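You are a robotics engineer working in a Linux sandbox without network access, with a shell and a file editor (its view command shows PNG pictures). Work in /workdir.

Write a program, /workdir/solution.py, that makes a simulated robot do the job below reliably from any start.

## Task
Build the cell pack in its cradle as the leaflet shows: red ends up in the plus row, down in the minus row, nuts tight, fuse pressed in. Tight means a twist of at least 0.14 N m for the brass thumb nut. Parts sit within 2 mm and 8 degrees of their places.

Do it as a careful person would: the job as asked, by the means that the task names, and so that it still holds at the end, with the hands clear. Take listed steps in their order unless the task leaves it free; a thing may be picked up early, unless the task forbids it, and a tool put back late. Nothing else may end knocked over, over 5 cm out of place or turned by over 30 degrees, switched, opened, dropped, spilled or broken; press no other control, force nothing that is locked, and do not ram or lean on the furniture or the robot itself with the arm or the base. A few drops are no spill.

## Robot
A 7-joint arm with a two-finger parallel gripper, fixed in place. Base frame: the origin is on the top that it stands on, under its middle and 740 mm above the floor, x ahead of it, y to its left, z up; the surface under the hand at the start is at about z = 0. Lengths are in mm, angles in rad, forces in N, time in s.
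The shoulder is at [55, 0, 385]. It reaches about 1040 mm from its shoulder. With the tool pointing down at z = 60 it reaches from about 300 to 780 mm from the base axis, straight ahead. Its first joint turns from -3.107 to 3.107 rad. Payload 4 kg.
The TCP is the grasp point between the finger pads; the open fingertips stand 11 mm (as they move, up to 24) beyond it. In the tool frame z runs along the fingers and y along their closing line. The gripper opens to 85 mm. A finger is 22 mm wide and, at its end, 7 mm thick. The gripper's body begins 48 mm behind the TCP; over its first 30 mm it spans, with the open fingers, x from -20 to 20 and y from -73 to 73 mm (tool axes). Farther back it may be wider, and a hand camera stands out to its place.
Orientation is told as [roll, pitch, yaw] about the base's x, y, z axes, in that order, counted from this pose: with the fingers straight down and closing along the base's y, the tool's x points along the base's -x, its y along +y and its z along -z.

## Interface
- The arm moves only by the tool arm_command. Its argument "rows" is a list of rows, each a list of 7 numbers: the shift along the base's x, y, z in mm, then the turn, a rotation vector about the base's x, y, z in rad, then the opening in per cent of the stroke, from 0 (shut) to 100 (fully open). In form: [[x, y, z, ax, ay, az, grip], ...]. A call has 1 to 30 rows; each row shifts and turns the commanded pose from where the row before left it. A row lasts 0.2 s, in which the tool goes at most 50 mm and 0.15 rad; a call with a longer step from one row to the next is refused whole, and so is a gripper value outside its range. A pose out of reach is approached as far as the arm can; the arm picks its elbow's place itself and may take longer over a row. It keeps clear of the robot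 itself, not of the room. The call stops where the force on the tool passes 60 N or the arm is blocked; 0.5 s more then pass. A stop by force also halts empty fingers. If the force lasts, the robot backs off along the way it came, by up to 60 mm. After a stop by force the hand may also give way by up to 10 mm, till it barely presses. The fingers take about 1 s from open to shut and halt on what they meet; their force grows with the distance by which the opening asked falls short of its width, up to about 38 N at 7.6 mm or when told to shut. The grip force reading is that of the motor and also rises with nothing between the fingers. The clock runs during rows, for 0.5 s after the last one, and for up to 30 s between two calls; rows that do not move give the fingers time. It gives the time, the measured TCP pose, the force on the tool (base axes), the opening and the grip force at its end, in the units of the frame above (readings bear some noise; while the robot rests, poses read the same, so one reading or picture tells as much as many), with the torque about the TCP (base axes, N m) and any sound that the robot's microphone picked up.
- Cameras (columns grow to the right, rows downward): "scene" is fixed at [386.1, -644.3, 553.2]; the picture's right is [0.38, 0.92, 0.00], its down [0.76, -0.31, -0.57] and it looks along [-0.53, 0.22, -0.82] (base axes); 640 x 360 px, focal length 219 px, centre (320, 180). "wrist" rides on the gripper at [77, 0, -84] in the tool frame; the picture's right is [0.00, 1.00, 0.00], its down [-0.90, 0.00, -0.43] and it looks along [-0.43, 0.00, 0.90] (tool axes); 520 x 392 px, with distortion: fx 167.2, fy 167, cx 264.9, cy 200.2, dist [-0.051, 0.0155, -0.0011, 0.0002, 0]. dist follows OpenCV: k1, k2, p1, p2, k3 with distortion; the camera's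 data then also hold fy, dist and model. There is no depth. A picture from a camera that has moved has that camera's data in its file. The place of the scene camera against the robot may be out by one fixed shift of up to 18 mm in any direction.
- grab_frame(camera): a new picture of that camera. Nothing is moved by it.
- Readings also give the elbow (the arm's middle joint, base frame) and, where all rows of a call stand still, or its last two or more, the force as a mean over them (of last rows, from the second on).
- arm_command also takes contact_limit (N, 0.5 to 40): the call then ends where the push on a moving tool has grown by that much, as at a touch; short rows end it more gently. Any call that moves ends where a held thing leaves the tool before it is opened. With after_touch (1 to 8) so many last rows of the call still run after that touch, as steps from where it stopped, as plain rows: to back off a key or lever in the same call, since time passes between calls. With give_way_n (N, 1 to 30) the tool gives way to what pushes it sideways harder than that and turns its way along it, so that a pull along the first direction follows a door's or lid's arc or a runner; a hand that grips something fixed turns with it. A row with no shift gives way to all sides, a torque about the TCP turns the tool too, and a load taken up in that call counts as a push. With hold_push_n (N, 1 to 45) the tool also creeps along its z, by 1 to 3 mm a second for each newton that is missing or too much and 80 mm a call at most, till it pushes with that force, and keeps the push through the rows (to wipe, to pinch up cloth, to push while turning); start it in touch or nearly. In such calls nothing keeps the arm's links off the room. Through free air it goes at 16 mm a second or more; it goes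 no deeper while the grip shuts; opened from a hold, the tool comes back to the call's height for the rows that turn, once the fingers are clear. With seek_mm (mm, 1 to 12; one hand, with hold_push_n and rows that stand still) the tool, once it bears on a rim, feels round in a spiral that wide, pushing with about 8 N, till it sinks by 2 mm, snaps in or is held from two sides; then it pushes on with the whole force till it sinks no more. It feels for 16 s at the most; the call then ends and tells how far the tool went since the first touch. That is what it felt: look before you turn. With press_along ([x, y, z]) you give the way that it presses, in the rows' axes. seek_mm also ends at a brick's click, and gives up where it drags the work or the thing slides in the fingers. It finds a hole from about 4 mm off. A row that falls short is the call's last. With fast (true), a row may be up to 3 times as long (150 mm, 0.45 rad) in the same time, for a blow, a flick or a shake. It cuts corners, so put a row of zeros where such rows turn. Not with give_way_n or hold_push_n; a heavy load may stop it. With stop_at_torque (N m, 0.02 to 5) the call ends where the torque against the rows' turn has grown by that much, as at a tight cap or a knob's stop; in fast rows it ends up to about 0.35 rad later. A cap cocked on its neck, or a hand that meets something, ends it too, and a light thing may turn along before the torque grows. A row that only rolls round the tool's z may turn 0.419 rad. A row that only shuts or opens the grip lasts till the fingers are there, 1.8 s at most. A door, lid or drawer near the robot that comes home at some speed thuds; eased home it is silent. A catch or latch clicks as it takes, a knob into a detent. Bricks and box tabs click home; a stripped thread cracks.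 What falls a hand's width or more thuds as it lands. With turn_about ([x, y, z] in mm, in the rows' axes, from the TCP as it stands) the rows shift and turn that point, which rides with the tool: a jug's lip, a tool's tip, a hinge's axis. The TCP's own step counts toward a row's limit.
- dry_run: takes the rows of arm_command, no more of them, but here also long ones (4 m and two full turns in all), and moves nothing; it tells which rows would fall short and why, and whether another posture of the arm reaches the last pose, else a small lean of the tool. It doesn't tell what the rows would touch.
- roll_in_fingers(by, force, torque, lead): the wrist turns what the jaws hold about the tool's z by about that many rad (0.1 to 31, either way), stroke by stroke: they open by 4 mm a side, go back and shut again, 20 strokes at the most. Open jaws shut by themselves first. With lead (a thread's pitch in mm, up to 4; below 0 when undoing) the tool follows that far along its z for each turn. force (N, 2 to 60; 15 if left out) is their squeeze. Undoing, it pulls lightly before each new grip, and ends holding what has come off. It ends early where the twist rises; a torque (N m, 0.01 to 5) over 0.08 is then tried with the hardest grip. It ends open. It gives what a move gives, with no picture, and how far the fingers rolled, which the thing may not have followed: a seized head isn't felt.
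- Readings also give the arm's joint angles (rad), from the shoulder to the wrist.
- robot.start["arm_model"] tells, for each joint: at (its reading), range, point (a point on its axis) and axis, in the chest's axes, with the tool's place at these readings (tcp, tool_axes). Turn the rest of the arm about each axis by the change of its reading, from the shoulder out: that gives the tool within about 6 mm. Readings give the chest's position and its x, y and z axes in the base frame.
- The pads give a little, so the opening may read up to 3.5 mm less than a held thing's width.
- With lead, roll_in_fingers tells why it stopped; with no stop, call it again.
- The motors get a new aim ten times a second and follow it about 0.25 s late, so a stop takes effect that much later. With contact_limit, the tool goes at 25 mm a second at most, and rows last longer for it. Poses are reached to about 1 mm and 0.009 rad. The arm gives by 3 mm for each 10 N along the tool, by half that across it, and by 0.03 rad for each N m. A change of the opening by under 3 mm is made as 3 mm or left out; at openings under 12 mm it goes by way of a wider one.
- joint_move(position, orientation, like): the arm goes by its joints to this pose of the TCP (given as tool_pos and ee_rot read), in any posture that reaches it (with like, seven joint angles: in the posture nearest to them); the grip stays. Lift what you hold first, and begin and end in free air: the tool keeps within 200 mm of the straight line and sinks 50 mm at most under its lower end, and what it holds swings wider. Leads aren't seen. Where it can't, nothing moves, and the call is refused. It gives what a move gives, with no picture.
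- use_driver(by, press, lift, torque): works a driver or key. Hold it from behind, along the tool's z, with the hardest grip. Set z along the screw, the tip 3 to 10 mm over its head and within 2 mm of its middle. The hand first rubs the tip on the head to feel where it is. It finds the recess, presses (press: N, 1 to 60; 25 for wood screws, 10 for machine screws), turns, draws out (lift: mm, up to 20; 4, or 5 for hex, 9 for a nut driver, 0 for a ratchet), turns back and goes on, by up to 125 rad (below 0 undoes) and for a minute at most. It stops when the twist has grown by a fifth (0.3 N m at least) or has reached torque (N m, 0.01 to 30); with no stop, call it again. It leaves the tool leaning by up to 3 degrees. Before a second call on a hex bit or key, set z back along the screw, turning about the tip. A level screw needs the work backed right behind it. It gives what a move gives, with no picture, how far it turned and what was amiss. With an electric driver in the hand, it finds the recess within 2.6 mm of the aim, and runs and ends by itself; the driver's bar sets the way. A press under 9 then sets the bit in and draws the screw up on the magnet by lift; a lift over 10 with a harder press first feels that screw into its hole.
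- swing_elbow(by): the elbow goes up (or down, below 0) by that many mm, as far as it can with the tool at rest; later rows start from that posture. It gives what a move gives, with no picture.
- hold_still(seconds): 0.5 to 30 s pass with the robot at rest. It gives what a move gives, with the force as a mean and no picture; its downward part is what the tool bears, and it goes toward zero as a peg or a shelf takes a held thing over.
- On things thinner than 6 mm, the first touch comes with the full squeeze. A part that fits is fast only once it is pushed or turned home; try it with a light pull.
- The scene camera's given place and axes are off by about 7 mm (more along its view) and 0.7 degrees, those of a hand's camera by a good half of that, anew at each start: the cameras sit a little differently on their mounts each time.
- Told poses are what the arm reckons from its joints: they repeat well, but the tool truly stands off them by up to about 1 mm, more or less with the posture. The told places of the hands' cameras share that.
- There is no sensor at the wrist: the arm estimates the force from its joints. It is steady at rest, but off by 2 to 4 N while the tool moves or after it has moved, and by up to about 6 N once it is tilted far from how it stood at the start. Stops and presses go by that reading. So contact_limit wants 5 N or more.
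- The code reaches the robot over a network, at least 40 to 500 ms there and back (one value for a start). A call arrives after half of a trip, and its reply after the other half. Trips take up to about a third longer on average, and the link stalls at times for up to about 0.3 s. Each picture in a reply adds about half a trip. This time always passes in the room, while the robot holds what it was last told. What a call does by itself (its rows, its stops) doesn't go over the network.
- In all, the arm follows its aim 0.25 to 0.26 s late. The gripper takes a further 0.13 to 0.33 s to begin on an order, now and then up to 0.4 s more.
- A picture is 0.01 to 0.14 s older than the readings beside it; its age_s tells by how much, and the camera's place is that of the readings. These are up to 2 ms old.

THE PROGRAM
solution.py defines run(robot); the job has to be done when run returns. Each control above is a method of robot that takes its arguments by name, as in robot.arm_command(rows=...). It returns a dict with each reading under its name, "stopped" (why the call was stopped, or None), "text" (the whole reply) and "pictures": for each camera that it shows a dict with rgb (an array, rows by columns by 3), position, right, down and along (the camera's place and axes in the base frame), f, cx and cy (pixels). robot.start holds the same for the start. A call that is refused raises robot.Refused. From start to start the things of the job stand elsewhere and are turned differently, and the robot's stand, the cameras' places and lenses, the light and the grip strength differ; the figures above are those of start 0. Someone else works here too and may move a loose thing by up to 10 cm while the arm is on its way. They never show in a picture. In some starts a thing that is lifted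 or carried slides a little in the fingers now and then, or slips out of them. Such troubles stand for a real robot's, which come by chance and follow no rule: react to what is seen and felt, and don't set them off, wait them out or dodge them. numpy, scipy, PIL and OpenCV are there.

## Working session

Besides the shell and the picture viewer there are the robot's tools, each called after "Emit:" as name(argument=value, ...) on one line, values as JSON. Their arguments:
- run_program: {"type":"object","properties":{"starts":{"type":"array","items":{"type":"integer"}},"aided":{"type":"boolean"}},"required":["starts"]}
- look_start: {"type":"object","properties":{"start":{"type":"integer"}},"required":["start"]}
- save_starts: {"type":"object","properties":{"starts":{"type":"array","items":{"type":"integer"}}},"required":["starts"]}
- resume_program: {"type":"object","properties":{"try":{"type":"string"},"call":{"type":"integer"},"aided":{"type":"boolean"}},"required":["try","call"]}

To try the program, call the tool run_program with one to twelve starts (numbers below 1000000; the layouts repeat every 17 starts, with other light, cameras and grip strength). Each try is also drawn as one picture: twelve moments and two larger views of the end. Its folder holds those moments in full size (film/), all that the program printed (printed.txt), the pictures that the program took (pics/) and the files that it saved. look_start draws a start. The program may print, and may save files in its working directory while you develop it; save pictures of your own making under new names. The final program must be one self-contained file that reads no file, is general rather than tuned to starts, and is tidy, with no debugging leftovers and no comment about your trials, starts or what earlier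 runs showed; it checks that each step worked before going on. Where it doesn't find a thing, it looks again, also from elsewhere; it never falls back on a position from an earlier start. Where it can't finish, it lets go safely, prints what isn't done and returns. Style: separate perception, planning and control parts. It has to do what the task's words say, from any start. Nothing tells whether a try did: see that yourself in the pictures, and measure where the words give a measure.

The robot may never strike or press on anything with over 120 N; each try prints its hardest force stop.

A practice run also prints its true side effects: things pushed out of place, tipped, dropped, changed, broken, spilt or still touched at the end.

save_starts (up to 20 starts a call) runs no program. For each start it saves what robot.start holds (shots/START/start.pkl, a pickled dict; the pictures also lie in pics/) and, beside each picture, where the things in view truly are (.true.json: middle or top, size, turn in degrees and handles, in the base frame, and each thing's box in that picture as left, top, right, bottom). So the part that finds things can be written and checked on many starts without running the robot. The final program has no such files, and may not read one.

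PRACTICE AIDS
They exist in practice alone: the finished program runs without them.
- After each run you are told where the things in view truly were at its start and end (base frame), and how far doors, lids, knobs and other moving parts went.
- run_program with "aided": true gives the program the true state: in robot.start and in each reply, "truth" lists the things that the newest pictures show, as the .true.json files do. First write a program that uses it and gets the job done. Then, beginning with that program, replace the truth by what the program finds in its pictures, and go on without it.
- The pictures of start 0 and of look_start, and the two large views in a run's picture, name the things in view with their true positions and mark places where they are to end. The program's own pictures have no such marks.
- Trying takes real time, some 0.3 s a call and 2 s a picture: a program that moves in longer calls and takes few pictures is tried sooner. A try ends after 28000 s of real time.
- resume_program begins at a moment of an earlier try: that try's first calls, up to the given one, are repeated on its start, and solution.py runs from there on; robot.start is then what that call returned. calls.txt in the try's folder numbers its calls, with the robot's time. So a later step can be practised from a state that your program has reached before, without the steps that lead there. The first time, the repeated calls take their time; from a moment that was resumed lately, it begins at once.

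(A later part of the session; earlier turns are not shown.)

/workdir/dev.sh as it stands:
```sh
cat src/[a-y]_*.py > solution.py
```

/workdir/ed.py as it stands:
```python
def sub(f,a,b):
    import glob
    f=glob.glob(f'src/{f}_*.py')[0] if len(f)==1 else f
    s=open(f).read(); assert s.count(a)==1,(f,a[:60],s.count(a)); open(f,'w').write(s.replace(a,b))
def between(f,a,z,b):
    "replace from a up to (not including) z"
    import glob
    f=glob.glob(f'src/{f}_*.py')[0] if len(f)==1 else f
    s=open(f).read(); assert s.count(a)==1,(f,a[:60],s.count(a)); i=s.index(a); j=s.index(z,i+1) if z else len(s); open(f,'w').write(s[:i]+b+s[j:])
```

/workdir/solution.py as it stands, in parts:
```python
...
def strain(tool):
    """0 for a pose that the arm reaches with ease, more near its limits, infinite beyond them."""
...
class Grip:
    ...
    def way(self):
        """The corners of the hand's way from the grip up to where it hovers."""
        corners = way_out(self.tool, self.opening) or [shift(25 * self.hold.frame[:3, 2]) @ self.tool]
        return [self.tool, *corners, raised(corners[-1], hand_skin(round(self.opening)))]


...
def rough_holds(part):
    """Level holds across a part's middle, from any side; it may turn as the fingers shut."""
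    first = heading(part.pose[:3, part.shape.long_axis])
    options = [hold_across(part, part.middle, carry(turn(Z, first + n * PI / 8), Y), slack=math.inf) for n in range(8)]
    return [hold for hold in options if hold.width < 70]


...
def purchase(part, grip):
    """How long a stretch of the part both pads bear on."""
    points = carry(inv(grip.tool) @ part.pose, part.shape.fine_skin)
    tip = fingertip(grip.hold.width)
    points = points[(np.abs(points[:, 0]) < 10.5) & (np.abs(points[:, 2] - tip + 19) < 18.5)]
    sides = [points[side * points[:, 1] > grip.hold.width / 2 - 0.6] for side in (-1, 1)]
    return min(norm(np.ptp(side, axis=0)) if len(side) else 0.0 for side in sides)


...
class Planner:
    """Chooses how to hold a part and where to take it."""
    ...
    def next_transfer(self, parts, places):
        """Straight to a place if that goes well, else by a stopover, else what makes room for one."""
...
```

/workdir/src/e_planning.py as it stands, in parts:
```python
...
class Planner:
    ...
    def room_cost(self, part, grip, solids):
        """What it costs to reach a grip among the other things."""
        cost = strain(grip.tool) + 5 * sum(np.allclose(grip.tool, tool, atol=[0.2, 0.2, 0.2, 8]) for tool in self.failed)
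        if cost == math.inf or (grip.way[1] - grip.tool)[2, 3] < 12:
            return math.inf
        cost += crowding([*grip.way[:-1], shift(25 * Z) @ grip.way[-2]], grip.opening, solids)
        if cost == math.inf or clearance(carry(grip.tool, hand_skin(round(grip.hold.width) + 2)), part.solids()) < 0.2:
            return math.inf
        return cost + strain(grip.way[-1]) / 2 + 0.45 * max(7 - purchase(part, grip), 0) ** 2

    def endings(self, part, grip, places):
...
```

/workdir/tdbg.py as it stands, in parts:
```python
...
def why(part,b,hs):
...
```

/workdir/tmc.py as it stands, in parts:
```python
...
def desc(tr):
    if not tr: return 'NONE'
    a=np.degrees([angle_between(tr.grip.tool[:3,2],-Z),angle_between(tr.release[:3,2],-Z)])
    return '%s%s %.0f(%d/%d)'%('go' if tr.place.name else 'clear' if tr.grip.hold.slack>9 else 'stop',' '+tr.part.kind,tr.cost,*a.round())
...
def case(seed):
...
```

```bash
cd /workdir && cat > p.py <<'E'
from ed import *
sub('e','''    sides = [points[side * points[:, 1] > grip.hold.width / 2 - 0.6] for side in (-1, 1)]
''','''    give = 0.6 if grip.hold.slack < math.inf else 2.5
    sides = [points[side * points[:, 1] > grip.hold.width / 2 - give] for side in (-1, 1)]
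''')
sub('e','''        return cost + strain(grip.way[-1]) / 2 + 0.45 * max(7 - purchase(part, grip), 0) ** 2
''','''        stretch = purchase(part, grip)
        return cost + strain(grip.way[-1]) / 2 + 0.45 * max(7 - stretch, 0) ** 2 if stretch > 2 else math.inf
''')
E
python p.py; python - <<'E'
from tmc import *
from tdbg import why
b,p,places,s=case(1); why(p,b,rough_holds(p)); t=time.time(); print(desc(Planner(b).next_transfer([p],places)),time.time()-t)
E
sh dev.sh; cat drop.py >> solution.py
```

```text
  (np.float64(45.5), 'hit', (596.0, 231.0, 18.0), 0) 1832
  (np.float64(12.6), 'hit', (596.0, 231.0, 18.0), 0) 1104
  (np.float64(20.8), 'hit', (596.0, 231.0, 18.0), 0) 998
  (np.float64(17.7), 'hit', (596.0, 231.0, 18.0), 0) 956
  (np.float64(25.8), 'hit', (596.0, 231.0, 18.0), 0) 946
  (np.float64(31.5), 'hit', (596.0, 231.0, 18.0), 0) 908
  (np.float64(44.0), 'hit', (596.0, 231.0, 18.0), 0) 760
  (np.float64(45.5), 'strain') 630
  (np.float64(34.3), 'hit', (596.0, 231.0, 18.0), 0) 484
  (np.float64(22.3), 'hit', (596.0, 231.0, 18.0), 0) 456
  (np.float64(44.0), 'ok') 315
  (np.float64(44.0), 'hit', (489.0, 256.0, 62.0), 0) 180
   (np.float64(3.4), [-0.0, -0.0, -1.0], [0.03, -1.0, 0.0], [543.0, 226.0, 33.0])
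   (np.float64(3.9), [-0.14, -0.0, -0.99], [0.03, -1.0, 0.0], [544.0, 226.0, 34.0])
   (np.float64(4.0), [-0.0, -0.0, -1.0], [0.03, -1.0, 0.0], [543.0, 226.0, 33.0])
   (np.float64(4.0), [-0.0, -0.0, -1.0], [0.03, -1.0, 0.0], [543.0, 226.0, 33.0])
NONE 27.14474105834961
```

Emit:
run_program(starts=[5,1])

```text
start 5: the program ran to its end; ended at 357 s after 152 calls; force stops 0; side effects: cp cellu3 on the floor; picture: runs/023_start5/film.png
truly, at the start (base frame, mm): pack cell middle [269.0, 121.0, 33.0], turned -16.0 degrees; pack cell middle [194.0, 251.0, 43.0], turned 0.0 degrees; pack cell middle [236.0, 209.0, 43.0], turned 0.0 degrees; pack cell middle [82.0, 313.0, 43.0], turned 99.0 degrees; pack cell middle [524.0, 209.0, 43.0], turned 0.0 degrees; pack cell middle [664.0, 286.0, 43.0], turned -68.0 degrees; pack cell middle [499.0, 122.0, 33.0], turned 96.0 degrees; pack cell middle [566.0, 251.0, 43.0], turned 0.0 degrees; spacer sleeve middle [347.0, 137.0, 22.0], turned 99.0 degrees; bus bar middle [160.0, 450.0, 18.0], turned -175.0 degrees; spacer sleeve middle [489.0, 278.0, 32.0], turned -84.0 degrees; bus bar middle [166.0, 339.0, 25.0], turned 67.0 degrees; cell grid middle [400.0, 391.0, 21.0], turned -54.0 degrees; protection board middle [555.0, 385.0, 23.0], turned -5.0 degrees; brass thumb nut middle [401.0, 316.0, 15.0], turned 117.0 degrees; brass thumb nut middle [521.0, 327.0, 15.0], turned 174.0 degrees
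truly, at the end (base frame, mm): pack cell middle [113.0, 373.0, 19.0], turned -155.0 degrees; pack cell middle [194.0, 251.0, 43.0], turned 0.0 degrees; pack cell middle [236.0, 209.0, 43.0], turned 0.0 degrees; pack cell middle [346.0, 241.0, 49.0], turned 12.0 degrees; pack cell middle [524.0, 209.0, 43.0], turned 0.0 degrees; pack cell middle [392.0, 240.0, 49.0], turned -94.0 degrees; pack cell middle [566.0, 251.0, 43.0], turned 0.0 degrees; spacer sleeve middle [347.0, 137.0, 22.0], turned 99.0 degrees; bus bar middle [160.0, 450.0, 18.0], turned -175.0 degrees; spacer sleeve middle [489.0, 278.0, 32.0], turned -84.0 degrees; bus bar middle [166.0, 339.0, 25.0], turned 67.0 degrees; cell grid middle [400.0, 391.0, 21.0], turned -54.0 degrees; protection board middle [555.0, 385.0, 23.0], turned -5.0 degrees; blade fuse middle [634.0, 176.0, 13.0], turned -165.0 degrees; yellow flat plug middle [-1.0, 490.0, 9.0], turned 0.0 degrees; yellow lead middle [-1.0, 347.0, 7.0]
Looking again: dropped cell.
Looking again: dropped cell.
Looking again: a move was refused (491.0241756100652 is not a number from -400 to 400).
Stopped: a move was refused (499.3670074112076 is not a number from -400 to 400). Not done: plus cell 2, plus cell 4, minus cell 1, minus cell 2, minus cell 3, minus cell 4, sleeve 1, sleeve 2, grid, plus bar, minus bar, board, nut 1, nut 2, fuse.

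start 1: the program ran to its end; ended at 629 s after 294 calls; force stops 0; side effects: cp cellu0 on the floor; picture: runs/023_start1/film.png
truly, at the start (base frame, mm): pack cell middle [164.0, -196.0, 43.0], turned -132.0 degrees; pack cell middle [251.0, -194.0, 43.0], turned -90.0 degrees; pack cell middle [209.0, -236.0, 43.0], turned -90.0 degrees; pack cell middle [266.0, -160.0, 43.0], turned 59.0 degrees; pack cell middle [209.0, -524.0, 43.0], turned -90.0 degrees; pack cell middle [233.0, -678.0, 43.0], turned -53.0 degrees; pack cell middle [170.0, -370.0, 43.0], turned -87.0 degrees; pack cell middle [251.0, -566.0, 43.0], turned -90.0 degrees; spacer sleeve middle [125.0, -239.0, 22.0], turned 124.0 degrees; bus bar middle [301.0, -274.0, 18.0], turned 180.0 degrees; spacer sleeve middle [283.0, -577.0, 32.0], turned 64.0 degrees; bus bar middle [329.0, -170.0, 25.0], turned -91.0 degrees; cell grid middle [416.0, -339.0, 20.0], turned -88.0 degrees; protection board middle [385.0, -555.0, 23.0], turned -95.0 degrees; brass thumb nut middle [315.0, -540.0, 15.0], turned -90.0 degrees; brass thumb nut middle [315.0, -595.0, 15.0], turned -90.0 degrees
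truly, at the end (base frame, mm): pack cell middle [251.0, -194.0, 43.0], turned -90.0 degrees; pack cell middle [209.0, -236.0, 43.0], turned -90.0 degrees; pack cell middle [240.0, -345.0, 49.0], turned 2.0 degrees; pack cell middle [209.0, -524.0, 43.0], turned -90.0 degrees; pack cell middle [241.0, -414.0, 49.0], turned -67.0 degrees; pack cell middle [241.0, -391.0, 49.0], turned -97.0 degrees; pack cell middle [251.0, -566.0, 43.0], turned -90.0 degrees; spacer sleeve middle [125.0, -239.0, 22.0], turned 124.0 degrees; bus bar middle [301.0, -274.0, 18.0], turned 180.0 degrees; spacer sleeve middle [283.0, -577.0, 32.0], turned 64.0 degrees; bus bar middle [329.0, -170.0, 25.0], turned -91.0 degrees; cell grid middle [416.0, -339.0, 20.0], turned -88.0 degrees; protection board middle [385.0, -555.0, 23.0], turned -95.0 degrees; brass thumb nut middle [315.0, -540.0, 15.0], turned -90.0 degrees; brass thumb nut middle [315.0, -595.0, 15.0], turned -90.0 degrees; blade fuse middle [205.0, -715.0, 13.0], turned -52.0 degrees
Looking again: dropped cell.
Looking again: the cell isn't where it was.
Looking again: the cell isn't where it was.
Looking again: the cell isn't where it was.
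Looking again: the cell isn't where it was.
Looking again: the cell isn't where it was.
Stopped: the cell isn't where it was. Not done: plus cell 2, minus cell 1, minus cell 2, minus cell 3, minus cell 4, sleeve 1, sleeve 2, grid, plus bar, minus bar, board, nut 1, nut 2, fuse.
```

```bash
cd /workdir; for s in 5 1; do grep -v "^$" runs/023_start$s/log.txt | grep "^PLAN\|^DROP\|^TROUBLE\|^STOCK\|^unwind\|^elbow\|^jointm\|^inspect" | cut -c1-230 | head -24; echo; done; tail -3 runs/023_start5/replies.txt | cut -c1-700; echo; grep -h "left the tool" runs/0[12]*/replies.txt | python -c "
import sys,ast
for l in sys.stdin:
    r=ast.literal_eval(l[l.index(\"{'stopped'\"):]); print(l[:l.index(\"{'stopped'\")], r['stopped'][:22], r['tool_pos'], r['finger_gap'], r.get('heard'))"
```

```text
PLAN plus cell 3 [663.8 285.9 42.5] cost 0.06 tilt 0.00 0.00 twist 0.01 -0.63 #28
PLAN plus cell 1 [498.7 122.0 32.5] cost 0.15 tilt 0.00 0.00 twist -0.03 -0.70 #40
DROP cell 30 of 194
TROUBLE dropped cell [344.8 240.1 173.7]  F[-0.1 1.0 1.5] Tz 0.24 gap 30.0 t 88.5 #45 {'heard': 'thud'}
STOCK 1 cell[-111 -134 33] z[-0.00 -0.00 1.00] 87 cell[-27 240 36] z[-0.01 0.34 -0.94] 47
PLAN plus cell 1 [81.8 313.3 42.5] cost 0.15 tilt 0.00 0.00 twist 0.02 -0.70 #79
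elbow 26 -> 5 [0.428, 0.367, -0.471, 2.368, 0.367, 0.469, -1.204] [0.0 -0.1 0.0][0 -0 -0]  F[0.1 0.4 -1.4] Tz -0.05 gap 85.2 t 180.8 #80 
PLAN plus cell 2 [268.5 121.2 32.5] cost 1.70 tilt 0.28 0.28 twist -0.03 -0.37 #92
DROP cell 1 of 155
TROUBLE dropped cell [371.8 241.2 175.8]  F[1.1 0.8 0.4] Tz -0.1 gap 30.0 t 217.6 #97 
STOCK 2 cell[-76 -47 19] z[-0.99 -0.17 0.00] 83 cell[-27 240 37] z[-0.02 0.34 -0.94] 49
inspect score 0.86 [-0.0 -0.2 -0.2][-65 1 2]
PLAN STAGE cell [303.5 208.2 19.0] cost 12.16 tilt 0.00 1.57 twist 2.57 0.14 #137
elbow 107 -> 6 [0.473, 0.606, -0.304, 2.262, 0.525, 0.339, 1.185] [0.0 0.2 0.1][2 0 3]  F[-0.2 1.5 -0.7] Tz -0.06 gap 85.2 t 321.4 #138 
unwind [-328.6 271.5 334.2][545 -1727 292] row 28 (row 28: joint 2, 6 at its end (1 is at the shoulder); short by 38.0 mm and 0.122 rad) F[2.5 0.3 0.2] Tz 0.17 gap 18.0 t 349.4 #144 {'out of reach, approached as far as the arm can
TROUBLE a move was refused (491.0241756100652 is not a number from -400 to 400) [17.4 512.1 419.5] row 28 (row 28: joint 2, 6 at its end (1 is at the shoulder); short by 38.0 mm and 0.122 rad) F[2.5 0.3 0.2] Tz 0.17 gap 18.0 t 349
unwind [-309.3 268.6 330.6][506 -1696 261] row 2 (row 2: joint 2, 6 at its end (1 is at the shoulder); short by 42.0 mm and 0.105 rad) F[0.9 -1.0 0.1] Tz 0.25 gap 18.0 t 350.8 #145 {'out of reach, approached as far as the arm can'
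unwind [-306.0 268.5 329.7][505 -1681 246] row 1 (row 1: the arm would meet the robot's body; short by 11.0 mm and 0.052 rad) F[0.2 0.9 0.5] Tz 0.01 gap 84.8 t 355.1 #148 {'out of reach, approached as far as the arm can': "row 1 (

PLAN plus cell 3 [169.6 -369.4 42.5] cost 0.06 tilt 0.00 0.00 twist -0.10 -0.43 #28
PLAN plus cell 1 [265.2 -159.1 42.5] cost 0.81 tilt 0.14 0.14 twist 0.05 -0.33 #40
PLAN plus cell 4 [233.4 -677.6 42.5] cost 0.84 tilt 0.14 0.14 twist -0.01 -0.68 #52
PLAN plus cell 2 [163.4 -195.3 42.5] cost 1.69 tilt 0.28 0.28 twist -0.01 -0.27 #64
DROP cell 38 of 189
TROUBLE dropped cell [239.9 -372.4 174.1]  F[0.0 2.9 1.7] Tz 0.25 gap 30.0 t 137.6 #69 {'heard': 'thud'}
STOCK 3 cell[184 134 22] z[0.60 -0.76 -0.25] 42
inspect score 0.42 [-10.7 -8.6 -4.7][-99 77 -44]
TROUBLE the cell isn't where it was [389.1 -562.8 127.7]  F[-0.7 2.0 -1.3] Tz 0.08 gap 85.2 t 234.8 #109 
STOCK 3 cell[-29 -21 22] z[-0.97 0.21 0.10] 56
inspect score 0.50 [2.2 -1.3 0.2][326 -86 115]
PLAN STAGE cell [235.8 -351.9 26.1] cost 2.94 tilt 0.00 0.00 twist -0.57 0.12 #132
elbow 105 -> 6 [-1.326, 0.679, -0.304, 2.035, 0.419, 0.485, 1.304] [0.3 0.1 0.1][-2 0 1]  F[1.8 2.2 1.3] Tz 0.12 gap 85.2 t 291.1 #133 
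inspect score 0.49 [3.9 1.9 -0.2][151 -97 170]
TROUBLE the cell isn't where it was [235.9 -352.1 127.2]  F[1.4 2.3 0.8] Tz 0.22 gap 85.2 t 308.0 #141 
STOCK 3 cell[-145 -46 45] z[0.00 0.00 -1.00] 77 cell[31 -15 21] z[0.99 -0.13 0.06] 58
inspect score 0.52 [-0.8 -0.4 -2.0][59 -6 75]
inspect score 0.49 [-0.4 -1.0 -0.2][-77 3 20]
TROUBLE the cell isn't where it was [239.3 -410.2 127.3]  F[-1.3 2.0 0.4] Tz 0.08 gap 85.2 t 376.3 #170 
STOCK 3 cell[206 137 19] z[-0.08 -1.00 -0.00] 35
inspect score 0.24 [0.9 0.4 -1.8][-20 -256 -61]
TROUBLE the cell isn't where it was [392.3 -585.1 127.1]  F[1.2 2.9 0.9] Tz 0.12 gap 85.2 t 459.2 #210 
STOCK 3 cell[23 -2 65] z[0.00 0.00 -1.00] 35
inspect score 0.36 [1.4 0.7 0.2][49 18 12]

147 arm_command {'rows': 2} {'stopped': None, 'clock': 353.6, 'tool_pos': [36.8, 510.2, 416.2], 'ee_rot': [-2.581, 1.353, 1.04], 'contact_force': [0.0, 1.2, 2.0], 'mean force': [0.19, 0.82, 1.5], 'wrist_torque': [0.0, -0.22, -0.08], 'finger_gap': 23.6, 'grip_force': 0.0, 'joint angles': [1.827, 2.197, -2.389, 1.742, 1.592, -2.053, 2.529], 'elbow': [-11.0, 336.0, 141.0], "joints allow a turn about the tool's z of": [5.585, -0.524], 'heard': 'thud'}
148 arm_command {'rows': 30} {'stopped': None, 'clock': 355.1, 'tool_pos': [40.0, 509.1, 415.0], 'ee_rot': [-2.534, 1.355, 1.079], 'contact_force': [0.2, 0.9, 0.5], 'wrist_torque': [0.01, -0.45, 0.01], 'finger_gap': 84.8, 'grip_force': 0.1, 'joint angles': [1.824, 2.197, -2.391, 1.742, 1.592, -2.059, 2.525], 'elbow': [-9.9, 337.1, 142.1], 'out of reach, approached as far as the arm can': "row 1 (row 1: the arm would meet the robot's body; short by 11.0 mm and 0.052 rad)", "joints allow a turn about the tool's z of": [5.585, -0.524]}
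149 arm_command {'rows': 2} {'stopped': None, 'clock': 356.5, 'tool_pos': [40.0, 509.1, 415.0], 'ee_rot': [-2.534, 1.355, 1.079], 'contact_force': [0.3, 0.9, 0.6], 'mean force': [0.28, 0.89, 0.56], 'wrist_torque': [0.0, -0.45, 0.0], 'finger_gap': 84.8, 'grip_force': 0.0, 'joint angles': [1.824, 2.197, -2.391, 1.742, 1.592, -2.059, 2.525], 'elbow': [-9.9, 337.1, 142.1], "joints allow a turn about the tool's z of": [5.585, -0.524]}

45 arm_command {'rows': 12}  stopped in row 9: the  [222.0, -371.4, 184.6] 0.0 thud
134 arm_command {'rows': 13}  stopped in row 4: the  [250.2, -615.9, 150.8] 0.0 None
274 arm_command {'rows': 14}  stopped in row 5: the  [329.0, -240.8, 140.4] 0.0 None
88 arm_command {'rows': 15}  stopped in row 5: the  [250.2, -243.3, 173.0] 0.0 None
302 arm_command {'rows': 22}  stopped in row 6: the  [78.2, 303.3, 144.5] 0.0 None
351 arm_command {'rows': 22}  stopped in row 15: the [266.8, 300.9, 148.4] 0.0 None
415 arm_command {'rows': 15}  stopped in row 5: the  [555.0, 385.3, 113.9] 7.3 None
186 arm_command {'rows': 30}  stopped in row 19: the [453.5, 400.4, 167.7] 0.0 thud
69 arm_command {'rows': 20}  stopped in row 5: the  [144.5, 285.5, 167.5] 0.0 None
279 arm_command {'rows': 15}  stopped in row 4: the  [228.2, 409.6, 114.3] 0.0 None
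120 arm_command {'rows': 30}  stopped in row 13: the [223.0, 331.8, 147.6] 0.0 thud
283 arm_command {'rows': 8}  stopped in row 4: the  [13.7, 425.5, 226.7] 0.0 thud
377 arm_command {'rows': 19}  stopped in row 6: the  [144.4, 252.6, 181.9] 0.0 None
252 arm_command {'rows': 18}  stopped in row 11: the [445.4, 295.6, 144.4] 0.0 thud
93 arm_command {'rows': 13}  stopped in row 4: the  [522.9, 209.8, 146.0] 0.0 None
183 arm_command {'rows': 14}  stopped in row 5: the  [375.4, 430.0, 116.9] 22.5 None
259 arm_command {'rows': 15}  stopped in row 11: the [327.7, 281.2, 149.2] 0.0 None
305 arm_command {'rows': 15}  stopped in row 12: the [365.0, 296.4, 143.7] 0.0 thud
455 arm_command {'rows': 30}  stopped in row 5: the  [336.4, 322.5, 125.2] 0.0 None
57 arm_command {'rows': 14}  stopped in row 5: the  [265.6, -162.2, 164.0] 0.0 None
201 arm_command {'rows': 13}  stopped in row 13: the [330.9, 255.3, 123.7] 44.4 None
218 arm_command {'rows': 15}  stopped in row 13: the [383.0, 257.1, 135.8] 12.4 None
```

View /workdir/runs/023_start5/film.png

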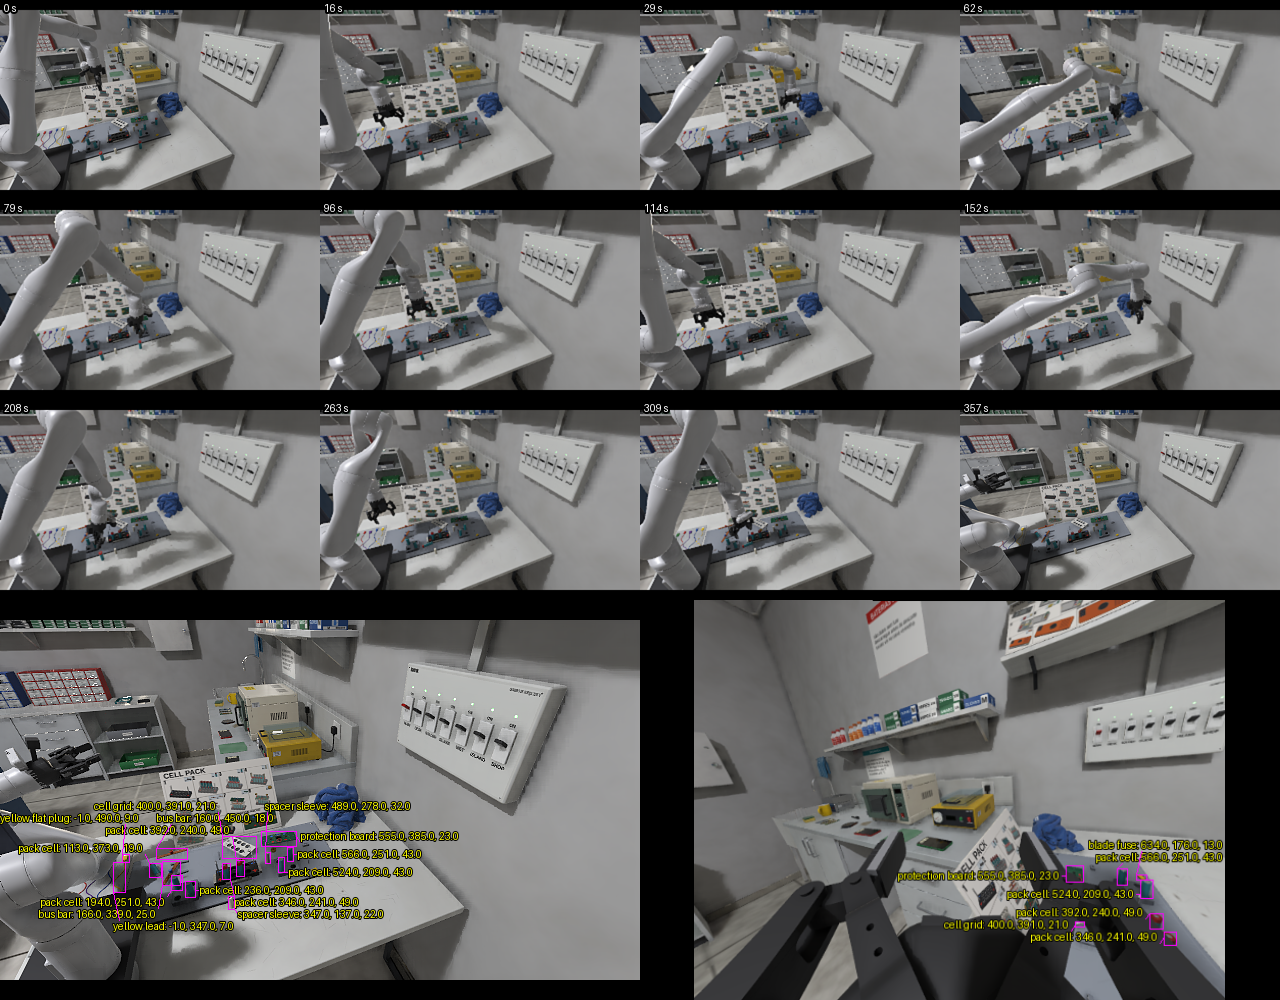

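```bash
cd /workdir; ls; wc -l src/*
```

```text
build.sh
crop.py
dev.sh
drop.py
ds.py
dv.py
ed.py
exp1.py
lib0.py
m1.py
m2.py
meas.py
mont.py
ov.py
p.py
p1.py
p2.py
par.pkl
par2.pkl
pics
res.py
runs
rv.py
s1.py
s2.py
s3.py
s4.py
s5.py
s6.py
shots
solution.py
src
src_v1
src_v2
src_v3
start0
t1.py
t10.py
t11.py
t12.py
t13.py
t14.py
t15.py
t2.py
t3.py
t4.py
t5.py
t6.py
t7.py
t8.py
t9.py
tdbg.py
tf.py
tfu.py
tfu2.py
tmc.py
todd.py
tplan.py
v
x1.py
x2.py
   196 src/a_geometry.py
   373 src/b_models.py
   304 src/c_perception.py
   233 src/d_finding.py
   469 src/e_planning.py
   387 src/f_control.py
   103 src/g_job.py
   101 src/y_dev.py
  2166 total
```

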